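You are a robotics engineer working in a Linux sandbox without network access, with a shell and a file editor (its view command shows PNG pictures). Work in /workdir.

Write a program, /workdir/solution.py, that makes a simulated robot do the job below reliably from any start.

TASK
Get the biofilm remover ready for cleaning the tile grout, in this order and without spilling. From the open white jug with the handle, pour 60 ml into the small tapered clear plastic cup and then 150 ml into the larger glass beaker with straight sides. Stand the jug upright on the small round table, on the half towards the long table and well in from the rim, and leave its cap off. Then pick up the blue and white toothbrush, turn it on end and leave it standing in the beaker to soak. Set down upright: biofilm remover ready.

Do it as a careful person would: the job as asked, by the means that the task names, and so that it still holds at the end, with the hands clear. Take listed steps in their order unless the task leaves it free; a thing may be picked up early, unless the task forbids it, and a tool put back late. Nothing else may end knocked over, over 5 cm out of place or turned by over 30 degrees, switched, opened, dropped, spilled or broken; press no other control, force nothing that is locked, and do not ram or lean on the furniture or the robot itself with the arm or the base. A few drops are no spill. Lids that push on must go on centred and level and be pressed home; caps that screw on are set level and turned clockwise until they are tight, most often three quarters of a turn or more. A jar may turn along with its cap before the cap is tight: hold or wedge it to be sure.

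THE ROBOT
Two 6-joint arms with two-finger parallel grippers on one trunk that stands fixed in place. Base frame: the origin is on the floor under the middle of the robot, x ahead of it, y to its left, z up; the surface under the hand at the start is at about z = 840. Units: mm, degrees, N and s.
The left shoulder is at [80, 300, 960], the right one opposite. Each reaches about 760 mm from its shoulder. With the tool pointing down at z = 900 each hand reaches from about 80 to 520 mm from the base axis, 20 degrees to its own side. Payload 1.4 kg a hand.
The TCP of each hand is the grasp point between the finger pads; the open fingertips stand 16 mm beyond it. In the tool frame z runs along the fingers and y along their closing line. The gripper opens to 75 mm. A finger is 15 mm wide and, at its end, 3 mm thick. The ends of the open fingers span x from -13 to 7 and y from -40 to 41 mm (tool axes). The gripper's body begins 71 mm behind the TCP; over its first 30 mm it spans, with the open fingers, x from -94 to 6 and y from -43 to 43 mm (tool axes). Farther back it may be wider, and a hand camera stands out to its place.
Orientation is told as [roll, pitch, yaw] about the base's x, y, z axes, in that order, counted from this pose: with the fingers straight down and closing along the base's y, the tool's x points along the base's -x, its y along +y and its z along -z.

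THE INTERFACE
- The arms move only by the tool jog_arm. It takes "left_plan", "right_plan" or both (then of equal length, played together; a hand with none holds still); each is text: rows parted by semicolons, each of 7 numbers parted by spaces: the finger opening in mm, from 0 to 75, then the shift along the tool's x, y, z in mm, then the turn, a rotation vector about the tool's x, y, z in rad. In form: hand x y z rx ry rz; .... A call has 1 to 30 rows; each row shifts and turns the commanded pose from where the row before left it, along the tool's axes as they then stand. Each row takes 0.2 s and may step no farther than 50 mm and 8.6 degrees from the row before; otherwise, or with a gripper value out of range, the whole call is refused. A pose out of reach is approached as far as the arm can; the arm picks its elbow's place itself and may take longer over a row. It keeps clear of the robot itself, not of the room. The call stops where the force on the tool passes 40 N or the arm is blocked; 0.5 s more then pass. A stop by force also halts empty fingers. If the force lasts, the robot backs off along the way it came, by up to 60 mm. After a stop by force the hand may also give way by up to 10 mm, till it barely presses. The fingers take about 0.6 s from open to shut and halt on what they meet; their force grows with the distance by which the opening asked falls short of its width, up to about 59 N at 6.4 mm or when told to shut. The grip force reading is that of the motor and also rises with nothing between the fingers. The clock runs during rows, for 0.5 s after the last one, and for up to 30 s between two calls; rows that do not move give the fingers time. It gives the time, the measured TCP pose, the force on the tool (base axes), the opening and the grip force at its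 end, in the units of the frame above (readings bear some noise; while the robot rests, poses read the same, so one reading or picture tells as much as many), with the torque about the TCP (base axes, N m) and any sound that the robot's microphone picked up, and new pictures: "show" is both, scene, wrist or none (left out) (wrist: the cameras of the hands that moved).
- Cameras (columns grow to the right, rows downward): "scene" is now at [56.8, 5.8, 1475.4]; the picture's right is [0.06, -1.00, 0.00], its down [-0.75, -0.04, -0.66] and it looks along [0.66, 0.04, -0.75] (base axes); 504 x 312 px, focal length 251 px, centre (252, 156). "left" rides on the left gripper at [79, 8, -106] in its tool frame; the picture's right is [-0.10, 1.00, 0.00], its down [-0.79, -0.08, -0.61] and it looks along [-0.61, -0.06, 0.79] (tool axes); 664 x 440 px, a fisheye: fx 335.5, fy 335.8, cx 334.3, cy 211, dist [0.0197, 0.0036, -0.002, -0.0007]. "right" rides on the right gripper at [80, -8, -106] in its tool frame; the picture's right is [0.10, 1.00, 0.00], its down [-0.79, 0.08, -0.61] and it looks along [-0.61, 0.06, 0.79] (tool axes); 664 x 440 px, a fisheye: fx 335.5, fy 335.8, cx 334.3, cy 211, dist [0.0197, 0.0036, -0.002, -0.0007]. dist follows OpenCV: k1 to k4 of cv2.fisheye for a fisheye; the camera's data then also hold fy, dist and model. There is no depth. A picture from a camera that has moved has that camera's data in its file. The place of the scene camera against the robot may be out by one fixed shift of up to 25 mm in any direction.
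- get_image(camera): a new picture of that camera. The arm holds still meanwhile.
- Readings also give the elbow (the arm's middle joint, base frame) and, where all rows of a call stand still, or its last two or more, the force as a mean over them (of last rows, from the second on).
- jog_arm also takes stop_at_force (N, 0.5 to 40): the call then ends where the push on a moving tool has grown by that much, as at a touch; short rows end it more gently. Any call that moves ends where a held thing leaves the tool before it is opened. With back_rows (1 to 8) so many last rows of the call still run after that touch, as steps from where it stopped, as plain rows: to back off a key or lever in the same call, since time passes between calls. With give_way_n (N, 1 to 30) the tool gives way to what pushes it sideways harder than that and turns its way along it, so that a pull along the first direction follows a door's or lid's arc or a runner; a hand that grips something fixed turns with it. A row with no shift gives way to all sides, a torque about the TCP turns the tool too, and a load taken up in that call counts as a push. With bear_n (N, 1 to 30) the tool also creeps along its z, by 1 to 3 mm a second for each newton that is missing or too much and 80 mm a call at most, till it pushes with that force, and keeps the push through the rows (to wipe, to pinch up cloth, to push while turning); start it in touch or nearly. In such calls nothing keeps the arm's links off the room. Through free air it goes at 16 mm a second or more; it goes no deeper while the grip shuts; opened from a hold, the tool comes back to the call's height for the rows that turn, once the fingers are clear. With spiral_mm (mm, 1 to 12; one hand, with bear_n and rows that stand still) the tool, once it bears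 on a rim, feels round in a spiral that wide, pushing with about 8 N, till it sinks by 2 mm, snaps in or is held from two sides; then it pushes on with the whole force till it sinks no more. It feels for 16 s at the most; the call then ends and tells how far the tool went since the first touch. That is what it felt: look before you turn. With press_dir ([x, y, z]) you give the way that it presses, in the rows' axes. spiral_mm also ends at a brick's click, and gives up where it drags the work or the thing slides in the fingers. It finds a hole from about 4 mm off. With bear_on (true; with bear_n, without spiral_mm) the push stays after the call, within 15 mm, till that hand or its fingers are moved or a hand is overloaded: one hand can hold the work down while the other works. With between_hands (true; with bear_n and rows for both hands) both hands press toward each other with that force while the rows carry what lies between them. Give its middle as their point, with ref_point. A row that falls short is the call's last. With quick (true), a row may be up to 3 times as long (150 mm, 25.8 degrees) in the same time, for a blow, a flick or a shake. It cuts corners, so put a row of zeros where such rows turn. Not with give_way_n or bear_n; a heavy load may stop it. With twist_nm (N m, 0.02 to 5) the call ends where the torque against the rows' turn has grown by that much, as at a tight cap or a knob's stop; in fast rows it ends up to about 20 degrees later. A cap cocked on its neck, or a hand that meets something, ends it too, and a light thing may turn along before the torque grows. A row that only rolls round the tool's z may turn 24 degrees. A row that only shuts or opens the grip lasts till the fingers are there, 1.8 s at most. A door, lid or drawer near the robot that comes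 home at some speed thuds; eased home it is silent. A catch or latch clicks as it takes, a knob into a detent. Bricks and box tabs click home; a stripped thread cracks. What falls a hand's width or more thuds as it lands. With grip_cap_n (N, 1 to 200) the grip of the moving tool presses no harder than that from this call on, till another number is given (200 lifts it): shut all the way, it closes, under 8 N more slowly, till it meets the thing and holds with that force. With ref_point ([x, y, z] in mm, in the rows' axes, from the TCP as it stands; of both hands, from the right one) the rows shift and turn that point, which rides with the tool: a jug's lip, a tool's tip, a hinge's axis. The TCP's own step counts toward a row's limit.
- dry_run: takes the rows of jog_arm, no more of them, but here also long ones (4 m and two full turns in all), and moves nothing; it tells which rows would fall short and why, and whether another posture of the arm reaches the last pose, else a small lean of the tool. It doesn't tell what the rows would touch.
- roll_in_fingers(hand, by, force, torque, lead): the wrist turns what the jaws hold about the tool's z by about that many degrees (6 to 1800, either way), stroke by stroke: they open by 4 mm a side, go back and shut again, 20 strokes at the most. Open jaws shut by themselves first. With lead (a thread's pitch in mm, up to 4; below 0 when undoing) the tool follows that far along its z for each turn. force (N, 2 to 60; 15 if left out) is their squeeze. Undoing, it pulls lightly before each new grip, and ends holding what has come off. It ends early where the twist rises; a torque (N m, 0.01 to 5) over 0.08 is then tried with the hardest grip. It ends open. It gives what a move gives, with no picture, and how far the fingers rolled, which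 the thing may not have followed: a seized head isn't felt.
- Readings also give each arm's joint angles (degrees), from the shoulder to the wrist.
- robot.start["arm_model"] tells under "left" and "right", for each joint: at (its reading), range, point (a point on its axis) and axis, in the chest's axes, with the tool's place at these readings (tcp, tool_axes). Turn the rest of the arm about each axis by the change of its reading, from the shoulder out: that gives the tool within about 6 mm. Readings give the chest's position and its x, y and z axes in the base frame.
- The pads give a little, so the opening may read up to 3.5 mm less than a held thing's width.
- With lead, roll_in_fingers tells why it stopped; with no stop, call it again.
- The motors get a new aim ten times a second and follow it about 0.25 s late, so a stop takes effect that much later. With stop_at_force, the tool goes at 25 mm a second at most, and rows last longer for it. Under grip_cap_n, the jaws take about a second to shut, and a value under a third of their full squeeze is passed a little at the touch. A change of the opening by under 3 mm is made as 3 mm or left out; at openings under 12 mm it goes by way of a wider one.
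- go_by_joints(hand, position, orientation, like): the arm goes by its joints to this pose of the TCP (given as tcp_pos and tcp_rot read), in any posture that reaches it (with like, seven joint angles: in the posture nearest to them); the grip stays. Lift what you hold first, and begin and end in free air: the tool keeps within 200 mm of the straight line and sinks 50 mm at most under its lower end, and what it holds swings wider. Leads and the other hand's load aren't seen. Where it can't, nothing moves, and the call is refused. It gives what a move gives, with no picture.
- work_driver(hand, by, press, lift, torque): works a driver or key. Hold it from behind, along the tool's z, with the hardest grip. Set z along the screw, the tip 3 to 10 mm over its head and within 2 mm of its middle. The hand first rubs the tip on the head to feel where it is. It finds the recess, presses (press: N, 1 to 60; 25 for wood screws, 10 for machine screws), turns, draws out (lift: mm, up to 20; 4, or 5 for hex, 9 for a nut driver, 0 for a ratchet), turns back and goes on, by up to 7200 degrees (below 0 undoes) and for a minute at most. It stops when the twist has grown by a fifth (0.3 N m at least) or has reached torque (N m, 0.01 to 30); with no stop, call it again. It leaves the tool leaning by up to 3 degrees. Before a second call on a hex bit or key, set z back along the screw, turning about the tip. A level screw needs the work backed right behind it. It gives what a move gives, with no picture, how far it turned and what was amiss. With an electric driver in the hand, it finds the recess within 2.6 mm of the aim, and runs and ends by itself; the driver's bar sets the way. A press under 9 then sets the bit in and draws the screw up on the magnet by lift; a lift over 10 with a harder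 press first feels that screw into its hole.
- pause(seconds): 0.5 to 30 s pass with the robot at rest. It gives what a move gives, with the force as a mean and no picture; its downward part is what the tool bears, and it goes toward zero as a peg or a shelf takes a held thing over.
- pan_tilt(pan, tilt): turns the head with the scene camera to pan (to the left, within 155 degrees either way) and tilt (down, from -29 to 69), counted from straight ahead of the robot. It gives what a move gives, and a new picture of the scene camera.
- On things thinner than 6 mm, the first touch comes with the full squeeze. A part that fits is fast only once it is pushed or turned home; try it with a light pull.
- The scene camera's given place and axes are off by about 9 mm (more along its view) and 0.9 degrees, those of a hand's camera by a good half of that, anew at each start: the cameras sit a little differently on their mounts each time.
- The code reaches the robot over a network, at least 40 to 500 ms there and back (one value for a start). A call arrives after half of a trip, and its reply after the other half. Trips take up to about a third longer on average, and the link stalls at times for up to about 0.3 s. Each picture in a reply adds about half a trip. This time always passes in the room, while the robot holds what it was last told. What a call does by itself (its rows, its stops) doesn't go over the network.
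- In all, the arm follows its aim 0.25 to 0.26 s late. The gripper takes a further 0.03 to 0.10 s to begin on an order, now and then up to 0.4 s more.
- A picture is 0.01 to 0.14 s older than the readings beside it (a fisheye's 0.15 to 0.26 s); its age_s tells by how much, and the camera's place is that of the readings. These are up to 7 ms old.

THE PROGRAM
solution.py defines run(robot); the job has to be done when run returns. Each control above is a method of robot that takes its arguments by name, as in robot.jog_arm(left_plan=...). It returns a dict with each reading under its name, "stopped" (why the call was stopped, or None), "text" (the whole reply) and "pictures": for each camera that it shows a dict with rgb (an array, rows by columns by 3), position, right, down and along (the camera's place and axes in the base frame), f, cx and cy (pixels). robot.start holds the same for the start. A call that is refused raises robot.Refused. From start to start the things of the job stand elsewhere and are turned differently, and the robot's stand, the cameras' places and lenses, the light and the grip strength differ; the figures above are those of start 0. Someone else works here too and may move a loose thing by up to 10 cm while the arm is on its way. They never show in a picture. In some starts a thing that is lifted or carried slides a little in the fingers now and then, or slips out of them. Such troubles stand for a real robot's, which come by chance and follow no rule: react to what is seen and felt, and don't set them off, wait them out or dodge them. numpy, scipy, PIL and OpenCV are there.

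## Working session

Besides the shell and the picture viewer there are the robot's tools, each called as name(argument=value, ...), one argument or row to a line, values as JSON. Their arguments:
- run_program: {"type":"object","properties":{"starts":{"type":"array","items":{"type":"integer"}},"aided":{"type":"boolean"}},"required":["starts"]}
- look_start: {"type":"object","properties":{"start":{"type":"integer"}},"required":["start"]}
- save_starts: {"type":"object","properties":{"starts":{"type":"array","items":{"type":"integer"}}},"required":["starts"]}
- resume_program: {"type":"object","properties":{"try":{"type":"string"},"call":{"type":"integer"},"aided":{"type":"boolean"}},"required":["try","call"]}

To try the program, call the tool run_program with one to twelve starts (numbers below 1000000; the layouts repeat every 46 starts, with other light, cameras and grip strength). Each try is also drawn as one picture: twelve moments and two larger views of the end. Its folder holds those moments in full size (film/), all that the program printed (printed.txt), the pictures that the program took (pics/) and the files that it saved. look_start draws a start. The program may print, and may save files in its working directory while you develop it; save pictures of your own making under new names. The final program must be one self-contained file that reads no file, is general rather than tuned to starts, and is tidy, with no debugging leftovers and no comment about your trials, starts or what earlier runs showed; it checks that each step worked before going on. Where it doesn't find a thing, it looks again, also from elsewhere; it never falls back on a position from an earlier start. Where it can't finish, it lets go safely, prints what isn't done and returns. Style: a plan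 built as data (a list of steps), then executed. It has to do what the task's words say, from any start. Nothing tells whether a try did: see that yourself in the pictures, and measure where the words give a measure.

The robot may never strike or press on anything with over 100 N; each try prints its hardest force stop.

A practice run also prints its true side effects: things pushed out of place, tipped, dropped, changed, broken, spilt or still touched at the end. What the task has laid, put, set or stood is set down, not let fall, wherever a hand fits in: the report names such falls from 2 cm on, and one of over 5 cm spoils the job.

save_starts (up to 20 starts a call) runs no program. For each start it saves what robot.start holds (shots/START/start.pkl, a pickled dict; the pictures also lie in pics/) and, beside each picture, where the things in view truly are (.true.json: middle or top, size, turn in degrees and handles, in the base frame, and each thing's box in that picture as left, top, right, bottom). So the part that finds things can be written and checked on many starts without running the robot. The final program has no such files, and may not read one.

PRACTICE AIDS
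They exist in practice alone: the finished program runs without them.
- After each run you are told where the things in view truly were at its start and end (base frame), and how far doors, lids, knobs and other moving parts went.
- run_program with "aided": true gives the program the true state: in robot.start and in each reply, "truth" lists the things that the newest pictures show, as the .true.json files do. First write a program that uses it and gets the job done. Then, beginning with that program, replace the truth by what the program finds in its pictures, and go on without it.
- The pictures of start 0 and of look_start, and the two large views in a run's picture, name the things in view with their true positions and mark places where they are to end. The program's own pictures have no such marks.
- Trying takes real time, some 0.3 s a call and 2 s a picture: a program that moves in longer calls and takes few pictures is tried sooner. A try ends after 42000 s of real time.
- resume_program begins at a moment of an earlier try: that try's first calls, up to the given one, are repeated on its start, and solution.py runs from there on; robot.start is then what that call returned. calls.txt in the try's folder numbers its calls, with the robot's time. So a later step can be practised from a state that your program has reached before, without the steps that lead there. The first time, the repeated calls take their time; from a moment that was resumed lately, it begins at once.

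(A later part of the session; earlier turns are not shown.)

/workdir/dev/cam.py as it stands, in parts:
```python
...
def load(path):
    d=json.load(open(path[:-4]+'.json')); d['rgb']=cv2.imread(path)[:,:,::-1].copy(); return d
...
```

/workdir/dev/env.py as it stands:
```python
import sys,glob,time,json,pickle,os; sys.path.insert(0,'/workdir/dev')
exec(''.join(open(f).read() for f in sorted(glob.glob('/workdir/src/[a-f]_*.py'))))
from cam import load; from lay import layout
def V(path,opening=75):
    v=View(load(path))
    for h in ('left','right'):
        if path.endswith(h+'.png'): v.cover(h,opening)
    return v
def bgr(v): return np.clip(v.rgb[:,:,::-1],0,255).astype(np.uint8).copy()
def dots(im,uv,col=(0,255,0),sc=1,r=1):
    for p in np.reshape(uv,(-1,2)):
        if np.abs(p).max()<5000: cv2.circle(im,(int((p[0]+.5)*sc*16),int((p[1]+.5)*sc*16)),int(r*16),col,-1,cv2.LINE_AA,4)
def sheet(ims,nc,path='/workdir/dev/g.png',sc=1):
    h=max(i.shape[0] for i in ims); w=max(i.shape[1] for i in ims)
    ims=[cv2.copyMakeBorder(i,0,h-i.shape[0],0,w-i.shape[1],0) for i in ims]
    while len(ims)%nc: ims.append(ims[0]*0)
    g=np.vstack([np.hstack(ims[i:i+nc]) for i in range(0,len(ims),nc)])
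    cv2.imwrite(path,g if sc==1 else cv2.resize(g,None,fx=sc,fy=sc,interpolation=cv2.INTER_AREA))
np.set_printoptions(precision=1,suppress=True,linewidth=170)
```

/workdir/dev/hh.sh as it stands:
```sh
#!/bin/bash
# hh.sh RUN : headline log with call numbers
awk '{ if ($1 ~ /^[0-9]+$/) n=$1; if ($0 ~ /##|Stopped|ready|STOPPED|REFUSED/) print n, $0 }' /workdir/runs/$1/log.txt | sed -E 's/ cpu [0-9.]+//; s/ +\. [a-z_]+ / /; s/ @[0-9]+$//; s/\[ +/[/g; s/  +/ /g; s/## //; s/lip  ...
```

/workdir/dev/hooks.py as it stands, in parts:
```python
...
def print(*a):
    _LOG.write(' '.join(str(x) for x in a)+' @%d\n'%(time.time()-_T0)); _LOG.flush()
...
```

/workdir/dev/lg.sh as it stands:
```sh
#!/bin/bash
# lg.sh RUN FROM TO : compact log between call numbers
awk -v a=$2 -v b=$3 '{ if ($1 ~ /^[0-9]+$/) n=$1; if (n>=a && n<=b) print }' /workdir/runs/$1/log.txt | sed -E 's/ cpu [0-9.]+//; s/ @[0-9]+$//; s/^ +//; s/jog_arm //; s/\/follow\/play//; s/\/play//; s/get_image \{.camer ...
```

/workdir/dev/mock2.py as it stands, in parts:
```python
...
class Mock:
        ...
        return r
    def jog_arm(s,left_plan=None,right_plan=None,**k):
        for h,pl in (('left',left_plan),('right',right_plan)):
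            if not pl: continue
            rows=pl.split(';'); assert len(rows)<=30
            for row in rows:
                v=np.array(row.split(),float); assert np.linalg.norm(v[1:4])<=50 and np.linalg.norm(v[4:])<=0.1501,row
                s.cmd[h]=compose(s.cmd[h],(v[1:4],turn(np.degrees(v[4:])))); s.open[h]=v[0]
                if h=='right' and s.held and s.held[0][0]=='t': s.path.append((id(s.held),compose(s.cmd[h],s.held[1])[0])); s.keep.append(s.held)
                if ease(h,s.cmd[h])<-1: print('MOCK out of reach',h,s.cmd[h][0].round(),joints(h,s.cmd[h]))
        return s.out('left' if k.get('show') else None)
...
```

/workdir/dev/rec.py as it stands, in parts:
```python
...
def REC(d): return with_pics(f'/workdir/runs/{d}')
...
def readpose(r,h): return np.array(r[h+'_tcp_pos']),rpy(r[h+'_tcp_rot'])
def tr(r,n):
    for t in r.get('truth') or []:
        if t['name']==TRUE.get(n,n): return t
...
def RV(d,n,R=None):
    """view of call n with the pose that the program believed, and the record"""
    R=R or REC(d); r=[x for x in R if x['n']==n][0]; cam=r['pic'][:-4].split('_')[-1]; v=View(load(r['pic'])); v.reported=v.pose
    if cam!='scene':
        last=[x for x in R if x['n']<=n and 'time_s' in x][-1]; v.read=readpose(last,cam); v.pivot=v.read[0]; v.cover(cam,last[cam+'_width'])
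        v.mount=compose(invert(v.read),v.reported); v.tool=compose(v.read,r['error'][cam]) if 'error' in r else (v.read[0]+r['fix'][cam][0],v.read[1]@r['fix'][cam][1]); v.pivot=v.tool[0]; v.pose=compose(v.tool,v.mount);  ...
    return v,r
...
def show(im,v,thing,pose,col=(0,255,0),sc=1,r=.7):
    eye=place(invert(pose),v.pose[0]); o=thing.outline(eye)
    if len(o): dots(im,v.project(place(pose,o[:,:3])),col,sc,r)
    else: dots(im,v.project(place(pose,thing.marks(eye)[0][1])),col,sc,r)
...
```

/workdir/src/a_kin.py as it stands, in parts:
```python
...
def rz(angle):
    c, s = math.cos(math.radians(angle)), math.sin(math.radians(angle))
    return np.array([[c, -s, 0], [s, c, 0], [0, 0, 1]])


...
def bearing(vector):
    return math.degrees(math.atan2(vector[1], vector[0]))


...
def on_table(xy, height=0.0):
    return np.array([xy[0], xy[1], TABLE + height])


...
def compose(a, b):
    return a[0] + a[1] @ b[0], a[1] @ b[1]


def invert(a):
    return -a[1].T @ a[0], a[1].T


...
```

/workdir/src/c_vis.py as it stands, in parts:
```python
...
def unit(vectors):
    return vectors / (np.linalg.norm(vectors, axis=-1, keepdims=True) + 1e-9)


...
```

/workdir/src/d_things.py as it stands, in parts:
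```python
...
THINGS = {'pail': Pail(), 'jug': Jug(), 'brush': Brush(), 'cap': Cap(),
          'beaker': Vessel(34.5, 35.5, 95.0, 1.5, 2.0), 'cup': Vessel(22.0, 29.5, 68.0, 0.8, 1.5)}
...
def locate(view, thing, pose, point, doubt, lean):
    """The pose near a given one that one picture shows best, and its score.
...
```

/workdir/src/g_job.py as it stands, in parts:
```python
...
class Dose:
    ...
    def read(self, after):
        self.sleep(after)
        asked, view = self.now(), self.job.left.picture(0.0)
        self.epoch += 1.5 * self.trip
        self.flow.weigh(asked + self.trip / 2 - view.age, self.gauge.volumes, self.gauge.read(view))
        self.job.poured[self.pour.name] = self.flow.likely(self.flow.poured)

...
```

View /workdir/runs/028_start4/film.png

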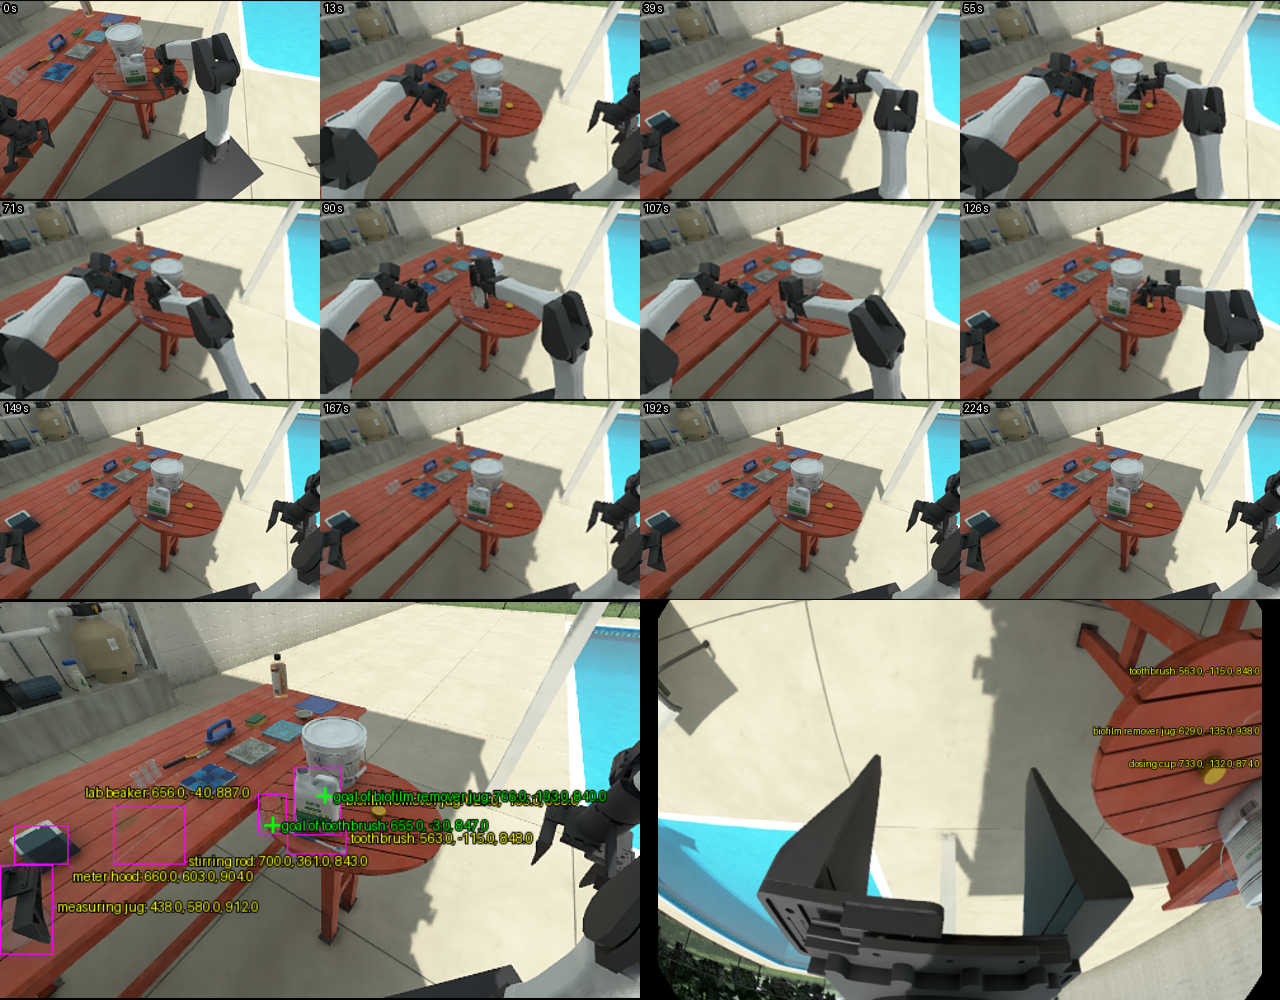

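```bash
cd /workdir; dev/lg.sh 028_start4 116 122 150 | grep -v "locate jug\|see_load\|nudge cap"; python3 - <<'E'
exec(open('/workdir/dev/rec.py').read())
import pickle
R=pickle.load(open('/workdir/runs/028_start4/rec.pkl','rb'))
last=None
for r in R:
    t=tr(r,'brush')
    if t and (t['centre'],t['yaw'])!=last: last=(t['centre'],t['yaw']); print(r['n'],last)
E
sed -n 1,108p src/b_geo.py
```

```text
116 t=138.3 right grasp_brush/settle [559.0, -81.9, 899.5] w 37.9 
117 IMG right attempt/take_brush/grasp_brush/picture
. search brush 1.81 err [11. 5.6] -0
. nudge brush -0.06 moved [-6.6 -4.2] err [-14. 25.8] -8
. find brush True err [11. 5.6] -0
118 t=140.8 right travel [470.8, -102.7, 978.6] w 75.0 
119 IMG right see/look_at/look/picture
. register 1.00 2.35 turn [1. 0.4 -0.5] shift [0.2 -0.8 4.9]
. nudge brush 2.07 moved [-2.4 -2.4] err [8.6 3.2] 0
. nudge beaker 0.29 moved [0.3 1.2] err [8.4 7.5] 
. search brush 2.07 err [8.3 3.4] 0
. nudge brush 2.07 moved [-0.9 -0.9] err [8.3 3.3] 0
. find brush True err [8.3 3.4] 0
## TROUBLE the toothbrush is out of reach
120 t=144.0 left travel [304.6, 378.3, 1030.8] w 75.0 
121 t=148.0 right travel [251.4, -520.1, 1027.1] w 75.0 
122 t=149.1 pan_tilt right _att2/attempt/survey [251.3, -520.1, 1027.1] w 75.0 
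. find_table [725.2 -233.1 840. ] 46 0.91
. search pail 0.67 err [1.6 -2.8] 
. find pail True err [1.6 -2.8] 
. search jug 0.95 err [4.5 -1.4] 0
. find jug True err [4.5 -1.4] 0
. search brush 1.83 err [1.2 -3.5] 1
. find brush True err [1.2 -3.5] 1
. search cap 0.54 err [-5.8 -2.7] 
. find cap True err [-5.8 -2.7] 
1 ([552.0, -85.0, 848.0], -135.0)
115 ([563.0, -115.0, 848.0], -128.0)


# ---------------------------------------------------------------- shapes

def block(x, y, z, step=16.0):
    axes = [np.linspace(a, b, int(abs(b - a) / step) + 2) for a, b in (x, y, z)]
    return np.stack(np.meshgrid(*axes), -1).reshape(-1, 3)


def ring(radius, z, x=0.0, count=16):
    angle = (np.arange(count) + 0.5) * 2 * np.pi / count
    return np.c_[x + radius * np.cos(angle), radius * np.sin(angle), np.full(count, float(z))]


def rounded(inset, z, count=16):
    """The jug's section, a rectangle with round corners, so far inside its full size."""
    corner = 15.0 - inset / 2
    points = ring(corner, z, count=count)
    return points + np.sign(points) * [63.5 - inset - corner, 31.7 - inset - corner, 0]


# The small table's frame lies in the middle of its oval top, with x towards the long table.
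OVAL = np.array([345.0, 250.0])
LONG_TABLE_EDGE = 260.0


def inside(table, points):
    """About how far points lie within the small table's rim."""
    local = place(invert(table), points)[..., :2]
    size = np.linalg.norm(local / OVAL, axis=-1) + 1e-9
    return (1 - size) * size / (np.linalg.norm(local / OVAL ** 2, axis=-1) + 1e-12)


# The jug's frame stands in the middle of its foot, with x towards the spout.
NECK = np.array([39.4, 0.0, 196.0])
NECK_RADIUS = 17.9
JUG_BODY = np.vstack([rounded(0, z) for z in np.linspace(0, 135, 10)])
JUG_CLOUD = np.vstack([JUG_BODY] + [block((-32, 32), (y, y), (0, 135)) for y in (-32, 32)]
                      + [ring(r, z, NECK[0]) for r, z in ((23, 160), (NECK_RADIUS, 175), (NECK_RADIUS, 196))]
                      + [block((-60, 12), (-8, 8), (150, 190))])
JUG_MASS_CENTRE = np.array([0.0, 0.0, 55.0])
JUG_FOOT = JUG_CLOUD[JUG_CLOUD[:, 2] == 0]
BRUSH_TIP = np.array([95.0, 0.0, 4.0])
BRUSH_CLOUD = np.c_[np.linspace(-95, 95, 12), np.zeros(12), np.full(12, 5.0)]
HAND_BODY = np.vstack([block((-94, 7), (-44, 44), (-101, -71), 24), block((-78, -10), (-34, 34), (-240, -101), 24),
                       block((7, 60), (-12, 12), (-118, -98), 24), block((60, 100), (-22, 22), (-126, -90), 24)])
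WIDE_OPEN, NECK_OPENING, BRUSH_OPENING = 75.0, 52.0, 38.0


def hand_cloud(opening):
    """Points on the fingers, the gripper's body and its camera, in the tool's frame."""
    fingers = [[x, side * (opening / 2 + 3 + 19 * t), 16 - 87 * t] for t in np.linspace(0, 1, 7)
               for x in np.linspace(-13 - 81 * t, 7, 6) for side in (-1, 1)]
    return np.vstack([fingers, HAND_BODY])


HAND_CLOUD = hand_cloud(62.0)


def arm_cloud(hand, pose):
    """Points on the hand and around the forearm."""
    _, points, _ = chain(hand, joints(hand, pose)[0])
    line = np.vstack([np.linspace(points[2], points[3], 10), np.linspace(points[3], points[4], 3)])
    return np.vstack([place(pose, HAND_CLOUD)] + [line + 38 * way for way in np.r_[np.eye(3), -np.eye(3)]])


def lift(points, posts, beside, above):
    """How far points have to rise to be well above the table and the posts (x, y, radius, height) near them."""
    below = np.zeros(len(points))
    for x, y, radius, height in posts:
        near = (points[:, 0] - x) ** 2 + (points[:, 1] - y) ** 2 < (radius + beside) ** 2
        below[near] = np.maximum(below[near], height)
    return np.max(TABLE + below + above - points[:, 2])


def room(points, posts):
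    """Least distance of the points from the posts, sideways or above."""
    posts = np.reshape(posts, (-1, 4))
    beside = np.hypot(points[:, :1] - posts[:, 0], points[:, 1:2] - posts[:, 1]) - posts[:, 2]
    return np.min(np.maximum(beside, points[:, 2:] - TABLE - posts[:, 3]), initial=300.0)


def within(points, posts):
    """Whether each point lies in one of the posts."""
    posts, high = np.reshape(posts, (-1, 4)), points[..., 2:] - TABLE
    near = np.linalg.norm(points[..., None, :2] - posts[:, :2], axis=-1) < posts[:, 2]
    return np.any(near & (high > 0) & (high < posts[:, 3]), axis=-1)


def shifted(pose, by):
    return pose[0] + by, pose[1]


def backed(pose, distance):
    return shifted(pose, -distance * pose[1][:, 2])


def heading_of(pose):
    return bearing(pose[1][:, 0])


def flat_on_table(pose):
    return on_table(pose[0]), rz(heading_of(pose))


def radial(point):
    """Azimuth of a point as seen from the right shoulder."""
    return bearing(point[:2] - ARM_BASE['right'][:2])
```

```bash
cd /workdir; cat src/d_things.py
```

```text
# ---------------------------------------------------------------- the things and how they look

def tube(path, radius, step=7.0):
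    """Samples (point, direction, radius) along a line of points."""
    path, samples = np.array(path, float), []
    for a, b in zip(path, path[1:]):
        count = max(1, round(np.linalg.norm(b - a) / step))
        samples += [np.r_[a + (b - a) * (k + 0.5) / count, unit(b - a), radius] for k in range(count)]
    return np.array(samples)


def loop(points, step=7.0):
    """Samples (point, direction) round a closed line."""
    return tube(np.vstack([points, points[:1]]), 0.0, step)[:, :6]


def flanks(samples, eye):
    """The two edges that a tube shows to an eye, as samples and their outward normals."""
    normals = unit(np.cross(samples[:, 3:6], samples[:, :3] - eye))
    normals = np.vstack([normals, -normals])
    samples = np.vstack([samples, samples])
    return np.hstack([samples[:, :3] + normals * samples[:, 6:], samples[:, 3:6]]), normals


def cone_sides(eye, x, low, high, step=7.0):
    """The two side edges of an upright round thing between two (radius, z)."""
    off = eye[:2] - [x, 0]
    slope = (high[0] - low[0]) / (high[1] - low[1])
    spread = math.degrees(math.acos(np.clip((low[0] + slope * (eye[2] - low[1])) / np.linalg.norm(off), -1, 1)))
    ways = [towards(bearing(off) + side * spread) for side in (-1, 1)]
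    return np.vstack([tube([r * way + [x, 0, z] for r, z in (low, high)], 0.0, step) for way in ways])[:, :6]


def facing(samples, eye):
    """Those samples of an anticlockwise level loop that are on the near side."""
    return samples[np.sum(np.cross(samples[:, 3:6], UP) * (eye - samples[:, :3]), axis=1) > 0]


def silhouette(parts, eye, step=9.0):
    """Samples (point, direction) along the outer edge that convex parts, together, show to an eye."""
    ahead = parts[0].mean(0) - eye
    aside = unit(np.cross(UP, ahead))
    axes = np.array([aside, np.cross(unit(ahead), aside), unit(ahead)]).T

    def flat(points):
        local = (points - eye) @ axes
        return (local[:, :2] / np.maximum(local[:, 2:], 5.0) * np.linalg.norm(ahead)).astype(np.float32)

    hulls = [part[cv2.convexHull(flat(part), returnPoints=False)[:, 0]] for part in parts]
    hulls, samples = [np.vstack([hull, hull[:1]]) for hull in hulls], []
    for hull in hulls:
        run = np.r_[0, np.cumsum(np.linalg.norm(np.diff(flat(hull), axis=0), axis=1))]
        before, after = (np.array([np.interp(np.arange(1, run[-1] - 1, step) + off, run, axis) for axis in hull.T]).T
                         for off in (-0.5, 0.5))
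        points, free = (before + after) / 2, np.ones(len(before), bool)
        for corners in (flat(other) for other in hulls if other is not hull):
            sides, offs = unit(np.diff(corners, axis=0)), flat(points)[:, None] - corners[:-1]
            free &= np.any(sides[:, 0] * offs[..., 1] - sides[:, 1] * offs[..., 0] < -0.3, axis=1)
        samples.append(np.c_[points, unit(after - before)][free])
    return np.vstack(samples)


class Thing:
    """A shape: its edges and colour marks as an eye sees them, and the posts (x, radius, height) that bound it."""
    round, coloured, posts, sure, weight, step = True, False, (), 0.3, 1.0, 7.0

    def outline(self, eye):
        return np.zeros((0, 6))

    def marks(self, eye):
        return []


class Vessel(Thing):
    """A clear round vessel; its rim and foot both show all round."""
    sure, step = 0.2, 4.0

    def __init__(self, foot, rim, height, wall, floor):
        self.foot, self.radius, self.height, self.wall, self.floor = foot, rim, height, wall, floor
        self.rim, self.base = loop(ring(rim, height, count=32)), loop(ring(foot, 1.0, count=20))
        self.posts = [(0, rim + 1.5, height)]

    def outline(self, eye):
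        sides = cone_sides(eye, 0, (self.foot, 2), (self.radius - 0.8, self.height - 2), 4.5)
        return np.vstack([self.rim, self.base, sides])

    def marks(self, eye):
        return [('red', np.vstack([ring(self.foot / 2, 0, count=4), [[0, 0, self.height / 3]]]), -0.15)]

    def inner(self, z):
        return self.foot + (self.radius - 0.8 - self.foot) * z / self.height - self.wall

    def volume(self, z):
        low, high = self.inner(self.floor), self.inner(z)
        return np.pi * (z - self.floor) * (low * low + low * high + high * high) / 3000


class Pail(Thing):
    posts, sure, step = [(0, 116, 190)], 0.42, 12.0
    lid, base = loop(ring(106, 188.5, count=48), 14), loop(ring(89, 1, count=40), 14)
    bands = np.vstack([loop(ring(radius, z, count=48), 14) for radius, z in ((106, 156), (102, 137))])

    def outline(self, eye):
        top = self.lid if eye[2] > 210 else facing(self.lid, eye)
        return np.vstack([top, facing(self.bands, eye), facing(self.base, eye),
                          cone_sides(eye, 0, (90, 4), (99, 128), 10)])

    def marks(self, eye):
        return [('pale', np.vstack([ring(90, 182), ring(80, 110), ring(75, 15)]), 0.3)]

    def room(self, points):
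        """Least distance from the tapering pail of points in its frame."""
        radius = np.interp(points[:, 2], [0, 125, 150], [90, 100, 108])
        return np.min(np.maximum(np.hypot(points[:, 0], points[:, 1]) - radius, points[:, 2] - 190))


class Cap(Thing):
    posts, sure, weight = [(0, 22, 22)], 0.35, 0.5

    def marks(self, eye):
        return [('yellow', np.vstack([ring(17, 21), ring(8, 21)]), 0.7), ('yellow', ring(32, 16), -0.7)]


class Jug(Thing):
    round, posts, sure, step = False, [(-34, 37, 190), (0, 34, 190), (34, 37, 196)], 0.55, 12.0
    mouth = loop(ring(NECK_RADIUS - 1.5, NECK[2], NECK[0], 20))
    label = loop(np.array([(-54, 31.2, 31), (54, 31.2, 31), (54, 31.2, 73), (-54, 31.2, 73)]), 12)
    solid = np.vstack([rounded(6, z)[::2] for z in (12, 70, 135)] + [ring(9, 182, NECK[0], 6)])

    def __init__(self):
        profile = ((6.3, 0), (1.8, 1.8), (0, 6.3), (0, 132.5), (0.8, 137.3), (3.1, 141.6), (6.7, 144.7), (11, 146.4))
        body = np.vstack([rounded(inset, z, 32) for inset, z in profile] + [ring(21.6, 166.7, NECK[0], 24)])
        neck = np.vstack([ring(NECK_RADIUS, z, NECK[0], 32) for z in (164, NECK[2])])
        joint = np.vstack([ring(radius, side * y) for radius, y in ((7.1, 8.6), (4.6, 10.6)) for side in (-1, 1)])
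        handle = [(-54.3, 0, 140), (-53.3, 0, 175), (-44.7, 0, 183.4), (-5, 0, 183.4), (10, 0, 165)]
        self.parts = [body, neck] + [np.vstack([joint[:, [0, 2, 1]] + end for end in ends])
                                     for ends in zip(handle, handle[1:])]

    def outline(self, eye):
        parts = [silhouette(self.parts, eye)]
        if eye[2] - NECK[2] > 0.12 * np.linalg.norm(eye):
            parts.append(self.mouth)
        if eye[1] - 32 > 0.25 * np.linalg.norm(eye):
            parts.append(self.label)
        return np.vstack(parts)

    def marks(self, eye):
        side = 32 * np.sign(eye[1])
        label = [('green', block((-45, 45), (side, side), (38, 64), 30), 0.1 * np.sign(side))]
        return [('red', self.solid, -0.5), ('pale', self.solid, 0.25)] + label * int(abs(eye[1]) > 32 + 0.3 * abs(eye[0]))


class Brush(Thing):
    """The toothbrush's frame lies on the table under its middle, with x towards the head."""
    round, coloured, posts, sure, weight = False, True, [(x, 11, 17) for x in range(-85, 86, 17)], 1.15, 0.35
    shaft = np.vstack([tube([(-88, 0, 4.5), (-10, 0, 4.5)], 6.3), tube([(10, 0, 3.5), (60, 0, 3.5)], 3.8)])

    def outline(self, eye):
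        return flanks(self.shaft, eye)[0]

    def marks(self, eye):
        def line(a, b):
            return block((a, b), (0, 0), (7, 7), 4)[::4]

        white = np.vstack([line(-92, -76), line(3, 19)])
        return [('blue', line(-71, -2), 1.2), ('blue', white, -0.6), ('red', line(25, 90), -0.3),
                ('blue', block((-60, -10), (-17, 17), (2, 2), 40), -0.8)]


class Glimpse(Thing):
    """As much of a thing as a picture would show, were the thing at a pose; `share` is how much that is."""

    def __init__(self, view, thing, pose):
        eye = place(invert(pose), view.pose[0])
        outline = thing.outline(eye)
        shown = lookup(view.open, view.project(place(pose, outline[:, :3]))) > 0.9
        self.shown, self.share = outline[shown], shown.mean()
        self.colours = thing.marks(eye) if thing.coloured else []

    def outline(self, eye):
        return self.shown

    def marks(self, eye):
        return self.colours


THINGS = {'pail': Pail(), 'jug': Jug(), 'brush': Brush(), 'cap': Cap(),
          'beaker': Vessel(34.5, 35.5, 95.0, 1.5, 2.0), 'cup': Vessel(22.0, 29.5, 68.0, 0.8, 1.5)}


def posts_of(name, pose):
    return [(*place(pose, [x, 0, 0])[:2], radius, height) for x, radius, height in THINGS[name].posts]


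# ---------------------------------------------------------------- finding things

def likeness(view, thing, positions, rotations, sigma, alike=False):
    """How well a picture shows a thing in each of many poses; `alike` if the poses differ only a little."""
    eyes = np.einsum('nji,nj->ni', rotations, view.pose[0] - positions)
    sides = np.zeros(len(eyes)) if alike else np.round(np.arctan2(eyes[:, 1], eyes[:, 0]) * 5)
    origins, axes = (positions - view.pose[0]) @ view.pose[1], rotations.transpose(0, 2, 1) @ view.pose[1]
    origins, axes, scores = origins.astype(np.float32), axes.astype(np.float32), np.zeros(len(eyes))
    for side in np.unique(sides):
        chosen = np.nonzero(sides == side)[0]
        eye = np.median(eyes[chosen], axis=0)
        outline, marks = thing.outline(eye).astype(np.float32), thing.marks(eye)
        for part in np.array_split(chosen, len(chosen) // 3000 + 1):
            if len(outline):
                points = origins[part, None] + outline[:, :3] @ axes[part]
                uv = view.pixels(points)
                way = unit(view.pixels(points + outline[:, 3:] @ axes[part]) - uv)
                edges = lookup(view.edges(sigma), uv)
                scores[part] += np.mean(edges[..., 0] * (way[..., 1] ** 2 - way[..., 0] ** 2)
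                                        - edges[..., 1] * 2 * way[..., 0] * way[..., 1], axis=1)
            for colour, points, weight in marks:
                uv = view.pixels(origins[part, None] + points.astype(np.float32) @ axes[part])
                scores[part] += weight * np.mean(lookup(view.field(colour), uv) * lookup(view.open, uv), axis=1)
    return scores


def standing(sets):
    """Poses on the table from rows of x, y and heading."""
    return np.c_[sets[:, :2], np.full(len(sets), TABLE)], turn(sets[:, 2:3] * UP)


def sharpness(view, position, step):
    """The blur of the edges, in pixels, that suits a search in steps of so many mm."""
    pixels = 0.45 * step * view.focal[0] / np.linalg.norm(position - view.pose[0])
    return min((1.0, 1.5, 2.2, 3.2, 4.5), key=lambda sigma: abs(sigma - pixels))


def search(views, thing, spots, headings, step):
    """The pose on the table, from among spots and headings, that the pictures show best, and its score."""
    middle = on_table(spots.mean(0))

    def score(sets, step, alike=False):
        total = 0.0
        for view in views:
            if thing.round:
                off = view.pose[0][:2] - sets[:, :2]
                sets = np.c_[sets[:, :2], np.degrees(np.arctan2(off[:, 1], off[:, 0]))]
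            total = total + likeness(view, thing, *standing(sets), sharpness(view, middle, step), alike)
        return total / len(views)

    sets = np.vstack([np.c_[spots[:, :2], np.full(len(spots), heading)] for heading in headings])
    scores, found = score(sets, step), []
    for _ in range(5):
        best = sets[np.argmax(scores)]
        scores[(np.hypot(*(sets - best)[:, :2].T) < 2.5 * step) & (np.abs(wrap(sets[:, 2] - best[2])) < 35)] = -9
        best = refine(lambda s: score(s, step, True), best, (step / 2, step / 2, 6), 3, 80)[0]
        found.append(refine(lambda s: score(s, 0, True), best, (step / 4, step / 4, 3), 5, 80))
    best, value = max(found, key=lambda one: one[1])
    return (on_table(best), rz(best[2])), value


def locate(view, thing, pose, point, doubt, lean):
    """The pose near a given one that one picture shows best, and its score.

    A point of the thing may be off by `doubt` along the thing's axes, and the thing turned about it by `lean`.
    """
    spread, glimpse = np.r_[np.broadcast_to(doubt, 3), np.broadcast_to(lean, 3)], Glimpse(view, thing, pose)
    if len(glimpse.shown) < 12:
        return pose, 0.0

    def poses(sets):
        turns = turn(sets[:, 3:])
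        return place(pose, point + sets[:, :3] - turns @ point), pose[1] @ turns

    def score(sets, step):
        sigma = sharpness(view, place(pose, point), step)
        return likeness(view, glimpse, *poses(sets), sigma, True) - 0.006 * np.square(sets / spread).sum(1)

    step, found = spread[:3].max() / 2, []
    sets = np.random.default_rng(0).standard_normal((2500, 6)) * spread * [1.3, 1.3, 1.3, 0.7, 0.7, 0.7]
    scores = score(sets, step)
    for _ in range(5):
        best = sets[np.argmax(scores)]
        scores[np.linalg.norm((sets - best)[:, :3], axis=1) < 1.5 * step] = -9
        best = refine(lambda s: score(s, step), best, spread / 2.5, 4, 120)[0]
        found.append(refine(lambda s: score(s, 0), best, spread / 6, 7, 120))
    best = max(found, key=lambda one: one[1])[0]
    glimpse = Glimpse(view, thing, [part[0] for part in poses(best[None])])
    best, value = refine(lambda s: score(s, 0), best, spread / 10, 6, 120)
    return tuple(part[0] for part in poses(best[None])), value


def nudge(view, thing, pose, doubt):
    """The pose on the table, a few mm from a given one, that a picture shows best, and its score."""
    def score(sets, step):
        far = np.square((sets[:, :2] - pose[0][:2]) / doubt).sum(1)
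        return likeness(view, thing, *standing(sets), sharpness(view, pose[0], step), True) - 0.006 * far

    best = np.r_[pose[0][:2], heading_of(pose)]
    for step, spread in ((doubt, doubt), (0, doubt / 3)):
        best, value = refine(lambda s: score(s, step), best, (spread, spread, 0.01 if thing.round else spread / 2), 4, 96)
    return (on_table(best), rz(best[2])), value


def fuse(sightings, doubt):
    """The shift that agrees best with sightings (shift, line of sight, doubt across it, doubt along it)."""
    weight, total = np.eye(3) / doubt ** 2, np.zeros(3)
    for shift, sight, across, along in sightings:
        deep = np.outer(unit(sight), unit(sight))
        one = (np.eye(3) - deep) / across ** 2 + deep / along ** 2
        weight, total = weight + one, total + one @ shift
    return np.linalg.solve(weight, total)


def in_sight(view, name, places):
    """The share of a thing that lies in a picture and is not hidden by the jug or the pail."""
    points = place(places[name], [(x, 0, k * high) for x, _, high in THINGS[name].posts for k in (0.05, 0.5, 0.95)])
    solid = [post for other in {'jug', 'pail'} & set(places) - {name} for post in posts_of(other, places[other])]
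    rays = view.pose[0] + (points - view.pose[0])[:, None] * np.linspace(0, 0.92, 40)[:, None]
    return np.mean((lookup(view.open, view.project(points)) > 0.5) & ~within(rays, solid).any(1))


def match(view, places, sets, spread):
    """The camera's pose with which its picture fits the known things best, and the score of the fit.

    The search starts from rows of a turn about the camera's pivot and a shift, each of about `spread`.
    """
    names, spread = [name for name in places if in_sight(view, name, places) > 0.3], np.array(spread) + 1e-3

    def score(sets, step):
        total, back = -0.02 * np.square(sets / spread).sum(1), turn(-sets[:, :3])
        for name in names:
            position, rot = places[name]
            positions = view.pivot + np.einsum('nij,nj->ni', back, position - view.pivot - sets[:, 3:])
            total += THINGS[name].weight * likeness(view, THINGS[name], positions, back @ rot,
                                                    sharpness(view, position, step), True)
        return total

    best = sets[np.argmax(score(sets, 8))]
    for step, share in ((8, 0.4), (4, 0.2)):
        best, value = refine(lambda s: score(s, step), best, share * spread, 4, 96)
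    return (view.pivot + turn(best[:3]) @ (view.pose[0] - view.pivot) + best[3:], turn(best[:3]) @ view.pose[1]), value


def match_level(view, places):
    """Like match, for a camera that is only out along the table."""
    shifts = block((-40, 40), (-40, 40), (0, 0), 5)[::2]
    return match(view, places, np.c_[0 * shifts, shifts], (0, 0, 0, 15, 15, 0))


def register(view, table, places):
    """Sets a camera's pose right by the planks and the known things; returns how well each of the two then fits."""
    start, levelled = view.pose, plank_poses(view, table, 3.5)
    swings = block((-9, 9), (-9, 9), (0, 0), 0.9)[::2] @ np.array([start[1][:, 0], UP, UP])
    pose, value = match(view, places, np.c_[swings, 0 * swings], (3.5, 3.5, 3.5, 10, 10, 7))
    fits = [(start, 0.0, 0.0)]
    if value > 0.7:
        view.pose = pose
        fits.append((pose, 0.0, value))
        levelled += plank_poses(view, table, 1.5)
    for view.pose, flat in levelled:
        pose, value = match_level(view, places)
        fits.append((pose if value > 0.6 else view.pose, flat, value))
    view.pose, flat, value = max(fits, key=lambda fit: 0.7 * fit[1] ** 2 + max(fit[2], 0.6))
    return flat, value


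def find_table(view):
    """The small table's pose from the scene camera: a red oval that runs into the long table at one end."""
    red = blur(view.field('red'), 1.5)
    rim = ring(1.0, 0.0, count=48) * np.r_[OVAL, 0]
    free = rim[rim[:, 0] < 0.4 * OVAL[0]]
    outward = unit(free / np.r_[OVAL, 1] ** 2)
    beyond = block((LONG_TABLE_EDGE + 100, LONG_TABLE_EDGE + 400), (0, 500), (0, 0), 150)

    def score(sets, band):
        positions, rotations = standing(sets)
        eyes = np.einsum('nji,nj->ni', rotations, view.pose[0] - positions)
        edge = free - 22 * UP * (np.sum((eyes[:, None] - free) * outward, axis=2, keepdims=True) > 0)

        def redness(points):
            return lookup(red, view.project(positions[:, None] + points @ rotations.transpose(0, 2, 1))).mean(1)

        return (redness(edge - band * outward) - redness(edge + band * outward)
                + 0.3 * redness(0.6 * rim) + 0.3 * redness(beyond))

    sets = block((350, 1100), (-700, 500), (0, 0), 35)[::2]
    sets = np.vstack([sets + [0, 0, heading] for heading in range(0, 360, 20)])
    best = refine(lambda s: score(s, 25), sets[np.argmax(score(sets, 35))], (25, 25, 12))[0]
    heading = plank_heading(view, (on_table(best), rz(best[2]))) - PLANK_SKEW
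    view.pose = next((pose for pose, _ in plank_poses(view, (on_table(best), rz(heading)), 1.2)), view.pose)
    for band, reach in ((30, 90), (16, 40), (8, 20)):
        sets = block((-reach, reach), (-reach, reach), (0, 0), band / 5)[::2] + [best[0], best[1], heading]
        scores = score(sets, band)
        best = sets[scores > scores.max() - 0.02].mean(0)
    return (on_table(best), rz(heading)), scores.max()
```

```bash
cd /workdir; dev/hh.sh 028_start27 | sed -n 1,40p; dev/lg.sh 028_start27 226 245 170 | grep -v "locate jug\|see_load\|nudge cap"; cat dev/t_pl.py | head -30
```

```text
 survey ()
10 take_jug ()
51 pour ('cup', 60.0)
54 WATCH cup az 126 dist 315 high 153
54 PLAN cup side 70 heading 5 lip z 96 onset 69.1 grip [-10.5 -0.2 128.3]
61 LIP cup at [-9.1 -11.9 134.3] err [1.3 11.9 52. ] tilt 43.6 true 50.1 turn err [3.7 -9.4 -0.6]
61 TROUBLE the jug is not seen over the cup
120 WATCH cup az 126 dist 348 high 203
120 PLAN cup side 95 heading -19 lip z 157 onset 78.0 grip [-14.5 0.7 129.8]
133 LIP cup at [-5.9 10.3 185. ] err [2.2 -5.5 -2.6] tilt 45.4 true 48.1 turn err [1.9 -3.2 -1.4]
136 LIP cup at [-6.3 7.8 196.3] err [1.3 -1.6 -2.4] tilt 46.3 true 46.5 turn err [-0.2 -1.4 -1.2]
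139 LIP cup at [2.5 7.9 169.1] err [-2. 2.1 0.1] tilt 53.0 true 52.3 turn err [-1. -1. -0.3]
149 pour ('beaker', 150.0)
152 WATCH beaker az 110 dist 220 high 119
152 PLAN beaker side 90 heading 18 lip z 121 onset 78.4 grip [-12.7 0.5 143.4]
165 LIP beaker at [15.9 -1.4 199.1] err [-5.8 9.4 12.6] tilt 43.9 true 41.2 turn err [-1.4 -4.9 -0.1]
168 LIP beaker at [5.4 -7.6 172.6] err [-4.8 7.2 0.1] tilt 43.7 true 41.8 turn err [-1.3 -3.1 -0.1]
171 LIP beaker at [1.6 -1.8 173.8] err [-3.2 6.2 -0.5] tilt 49.3 true 47.2 turn err [-1.5 -2.3 -0.8]
181 stand_jug ()
196 take_brush ()
223 soak_brush ()
226 WATCH beaker az 123 dist 240 high 137
238 TROUBLE the toothbrush does not stand in the beaker
269 TROUBLE the brush was not found
286 TROUBLE the brush was not found
286 Stopped: the brush was not found. Not done: stand the toothbrush in the beaker; take the hands clear.
288 END
226 IMG left g/watch/look/picture
. register 0.00 1.94 turn [-1. -5.6 0.1] shift [15.7 1.7 3.8]
. nudge glimpse 0.49
. misses beaker False
. nudge glimpse 0.34
. misses cup False
. locate beaker 0.55 moved [0.6 0.1 -0.7] turn 
. watch ## WATCH beaker az 123 dist 240 high 137
227 t=387.6 right carry_brush [625.2, 94.7, 1106.9] w 14.2 
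228 t=388.5 right soak_brush [625.6, 95.9, 1087.4] w 14.2 
229 t=389.4 right soak_brush/settle [625.3, 97.1, 1087.8] w 14.2 
230 IMG left attempt/soak_brush/sight_brush/picture
. locate brush 0.71 moved [-19.7 -46.3 6.9] turn [1.4 -3.9 -0.3]
231 IMG left attempt/soak_brush/sight_brush/picture
. locate brush 0.78 moved [3.8 -30.7 6.2] turn [1.1 -4.8 1.5]
232 t=392.8 right shift [648.6, 116.8, 1021.5] w 14.2 
233 t=393.7 right soak_brush/settle [650.1, 116.4, 1023.6] w 14.2 
234 t=394.6 right soak_brush/settle [649.9, 115.7, 1015.3] w 14.2 
235 t=396.9 right shift [668.5, 128.4, 992.6] w 14.2 
236 t=398.5 right soak_brush/grip [668.4, 128.8, 993.2] w 50.2 
237 t=400.4 right soak_brush [599.0, 81.2, 966.0] w 50.2 
238 IMG left soak_brush/g/brush_stands/picture
. brush_stands False
## TROUBLE the toothbrush does not stand in the beaker
239 t=404.4 left travel [287.1, 377.4, 1016.4] w 75.1 
240 t=410.4 right travel [270.0, -506.2, 961.5] w 75.1 
241 t=411.6 pan_tilt right _att2/attempt/survey [270.1, -506.1, 961.5] w 75.1 
. find_table [692.8 -119.9 840. ] 45 1.07
. search pail 0.76 err [5.3 0.7] 
. find pail True err [5.3 0.7] 
. search jug 0.94 err [5.3 3.3] -0
. find jug True err [5.3 3.3] -0
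. search brush 0.61 err [150.9 -464.4] -167
. find brush False 
. search cap 0.56 err [-6.2 4.7] 
. find cap True err [-6.2 4.7] 
242 t=419.9 left travel [534.4, 171.5, 1006.2] w 75.1 
243 IMG left survey/look_at/look/picture
. register 0.83 0.90 turn [-0.7 -5.8 -2.3] shift [8.3 3.1 3.9]
. nudge jug 0.88 moved [-0. 0.] err [5.3 3.3] -1
244 t=423.5 left travel [465.8, 74.0, 1041.7] w 75.1 
245 IMG left survey/look_at/look/picture
. register 0.93 1.88 turn [-1.7 -4.3 -2.9] shift [6.2 4.5 -0.2]
. nudge jug 0.99 moved [-0.4 -0. ] err [5. 3.3] -0
exec(open('/workdir/dev/rec.py').read())
def P_(st):
    th={}
    for c in ['scene','left','right']:
        for t in json.load(open(f'/workdir/shots/{st}/pics/000_{c}.true.json'))['things']: th.setdefault(t['name'],t)
    th.setdefault('tablet pail',dict(centre=np.array(th['lab beaker']['centre'])+[202,-236,0],yaw=0))
    return {k:(on_table(th[n]['centre']),rz(th[n]['yaw']+180*(k=='jug'))) for k,n in {**TRUE,'pail':'tablet pail'}.items() if n in th}
if __name__=='__main__':
  for st in range(46):
    P=P_(st); best=None
    for gi,g in enumerate(BODY_GRIPS):
        site=Site(P,g); pl=plan_pours(site,'cup',P['cup'][0])
        if pl and (best is None or pl[0][0]-1.2*g[0][0]+.3*g[0][2]<best[0]): best=(pl[0][0]-1.2*g[0][0]+.3*g[0][2],gi,site,pl[0][1])
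    _,gi,site,p=best; S=p.stances()[1:]
    print('%d: g%d s%d h%+d z%d free %d spare %d slack %d'%(st,gi,p.side,p.heading-radial(P['cup'][0]),p.lip[2]-TABLE,min(map(site.free,S)),min(map(site.spare,S)),min(room(place(s.pose(),site.cloud),posts_of('beaker',P['beaker'])) for s in S)),end=' | ' if st%3!=2 else '\n')
```

```bash
cd /workdir; cat > dev/t_dip.py <<'E'
exec(open('/workdir/dev/rec.py').read())
import pickle,sys,glob
for f in sum((sorted(glob.glob(f'/workdir/runs/{p}*/rec.pkl')) for p in sys.argv[1:]),[]):
    R=pickle.load(open(f,'rb')); out=[]; b0=None
    for i,r in enumerate(R):
        if 'soak_brush' in r['stack'] and r['call']=='jog_arm' and 'right_plan' in r['args']:
            t,b=tr(r,'brush'),tr(r,'beaker')
            if not t or not b: continue
            c,h=np.array(t['centre'],float),np.array(t['handles'][0],float); ax=unit(c-h); tip=c+95*ax
            if b0 is None: b0=np.array(b['centre'],float)
            az=bearing(readpose(r,'right')[1][:,2]); e=rz(-az)@(tip-on_table(b0)); lean=rz(-az)@-ax
            out.append((r['n'],r['stack'][-3] if r['stack'][-3]!='soak_brush' else r['stack'][-2],e.round(0),np.degrees(np.arcsin(lean[:2])).round(0),(rz(-az)@(np.array(b['centre'])-b0))[:2].round(0)))
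    if out:
        sh=[k for k,o in enumerate(out) if o[1]=='shift']
        if len(sh)>=2:
            ks=[sh[-2]-1,sh[-1]-1,sh[-1],sh[-1]+1,len(out)-1]
            print(f.split('/')[-2].replace('_start','/').ljust(7),' | '.join('%s%s%s'%(' '.join('%d'%x for x in out[k][2]),' L%d,%d'%tuple(out[k][3]) if j in(0,2,4) else '',' B%d,%d'%tuple(out[k][4]) if np.abs(out[k][4]).max()>1 else '') for j,k in enumerate(ks) if k<len(out)))
E
python3 dev/t_dip.py 025 026 027 028
```

```text
025/19  -56 8 148 L5,-1 | -22 8 38 | -19 6 6 L12,0 | -32 7 12 | -32 6 12 L33,0
025/2   -7 -12 114 L5,-1 | -6 -13 50 | -4 -15 6 L13,0 | -7 -18 9 | -21 -15 5 L15,24
025/26  -22 -3 106 L8,0 | -17 -3 40 | -17 -4 7 L15,1 | -33 9 12 | -34 10 12 L34,-5
025/31  -18 14 116 L5,-8 | -3 21 40 | 11 33 -2 L9,-10 B17,25 | 13 50 -11 B22,38 | 267 247 -822 L-34,55 B308,380
026/19  -15 -18 110 L7,6 | -12 -15 47 | -15 -15 7 L16,3 | -24 2 3 | -24 2 3 L26,9
026/26  -17 0 105 L7,-1 | -16 -3 41 | -14 -3 7 L15,0 | -32 6 12 | -34 7 13 L34,-4
027/1   -18 -2 110 L9,0 | -18 -1 43 | -15 1 7 L17,-1 | -32 2 11 | -32 1 11 L33,-1
027/16  -19 -2 107 L7,0 | -18 -5 46 | -19 -9 7 L14,1 | -29 12 11 | -29 11 11 L31,-9
027/34  -16 -1 109 L7,3 | -17 4 45 | -13 -4 7 L14,4 | -32 -8 12 | -30 -6 11 L32,6
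028/17  -4 -2 112 L4,1 | -3 -2 45 | 3 -2 6 L11,0 | 0 -2 6 | -13 -23 4 L10,27
028/21  -19 4 107 L5,-3 | -17 3 45 | -15 4 6 L13,-1 | -35 5 13 | -33 5 11 L33,-5 B-2,-1
028/22  -11 -11 113 L5,2 | -11 -10 44 | -7 -7 6 L12,-1 | -31 3 11 | -34 8 11 L33,-3 B-3,2
028/25  -14 -3 98 L12,-3 | -17 -1 30 | -7 -5 8 L18,-3 | -31 7 12 | -44 24 13 L27,-20 B-16,3
028/27  0 -16 98 L8,1 | 22 -12 27 B17,-7 | 24 -11 10 L21,0 B27,-7 | 18 -11 2 B16,-7 | 29 -8 2 L-26,6 B12,-6
028/29  -15 -4 107 L7,1 | -11 -4 45 | -12 -5 7 L14,0 | -35 1 13 | -36 0 13 L34,0
028/41  -19 5 110 L7,1 | -21 5 48 | -16 6 7 L14,1 | -35 5 13 | -33 5 12 L33,5 B1,3
028/43  -19 19 118 L9,-4 | -18 20 47 | -21 21 7 L17,-6 | -29 0 6 | -29 0 6 L28,-9
028/44  -19 2 111 L7,-1 | -17 2 51 | -16 2 7 L15,-1 | -32 5 12 | -36 5 14 L35,-1
028/7   -21 -6 107 L8,1 | -22 -4 46 | -22 -5 7 L15,0 | -28 5 5 | -27 3 4 L28,4
```

```bash
cd /workdir; cat > dev/t_sb.py <<'E'
exec(open('/workdir/dev/rec.py').read())
import sys
ims=[]
for a in sys.argv[1:]:
    d,n=a.split(':'); R=REC(d); v,r=RV(d,int(n),R); im=bgr(v).copy()
    last=[x for x in R if x['n']<=int(n) and 'time_s' in x][-1]; rd=readpose(last,'right'); tool=(rd[0]+r['fix']['right'][0],rd[1]@r['fix']['right'][1])
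    if r['brush_grip'] is not None:
        b=compose(tool,invert(r['brush_grip'])); show(im,v,THINGS['brush'],b,(0,255,255))
        s,val=locate(v,THINGS['brush'],b,r['brush_grip'][0],12.,3.); show(im,v,THINGS['brush'],s,(255,0,255)); print(a,val)
    show(im,v,THINGS['beaker'],r['places']['beaker'],(0,255,0)); ims.append(im)
sheet(ims,2)
E
cat dev/env.py; python3 dev/t_sb.py 028_start27:230 028_start27:238 
```

```text
import sys,glob,time,json,pickle,os; sys.path.insert(0,'/workdir/dev')
exec(''.join(open(f).read() for f in sorted(glob.glob('/workdir/src/[a-f]_*.py'))))
from cam import load; from lay import layout
def V(path,opening=75):
    v=View(load(path))
    for h in ('left','right'):
        if path.endswith(h+'.png'): v.cover(h,opening)
    return v
def bgr(v): return np.clip(v.rgb[:,:,::-1],0,255).astype(np.uint8).copy()
def dots(im,uv,col=(0,255,0),sc=1,r=1):
    for p in np.reshape(uv,(-1,2)):
        if np.abs(p).max()<5000: cv2.circle(im,(int((p[0]+.5)*sc*16),int((p[1]+.5)*sc*16)),int(r*16),col,-1,cv2.LINE_AA,4)
def sheet(ims,nc,path='/workdir/dev/g.png',sc=1):
    h=max(i.shape[0] for i in ims); w=max(i.shape[1] for i in ims)
    ims=[cv2.copyMakeBorder(i,0,h-i.shape[0],0,w-i.shape[1],0) for i in ims]
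    while len(ims)%nc: ims.append(ims[0]*0)
    g=np.vstack([np.hstack(ims[i:i+nc]) for i in range(0,len(ims),nc)])
    cv2.imwrite(path,g if sc==1 else cv2.resize(g,None,fx=sc,fy=sc,interpolation=cv2.INTER_AREA))
np.set_printoptions(precision=1,suppress=True,linewidth=170)
028_start27:230 0.7053363491217901
```

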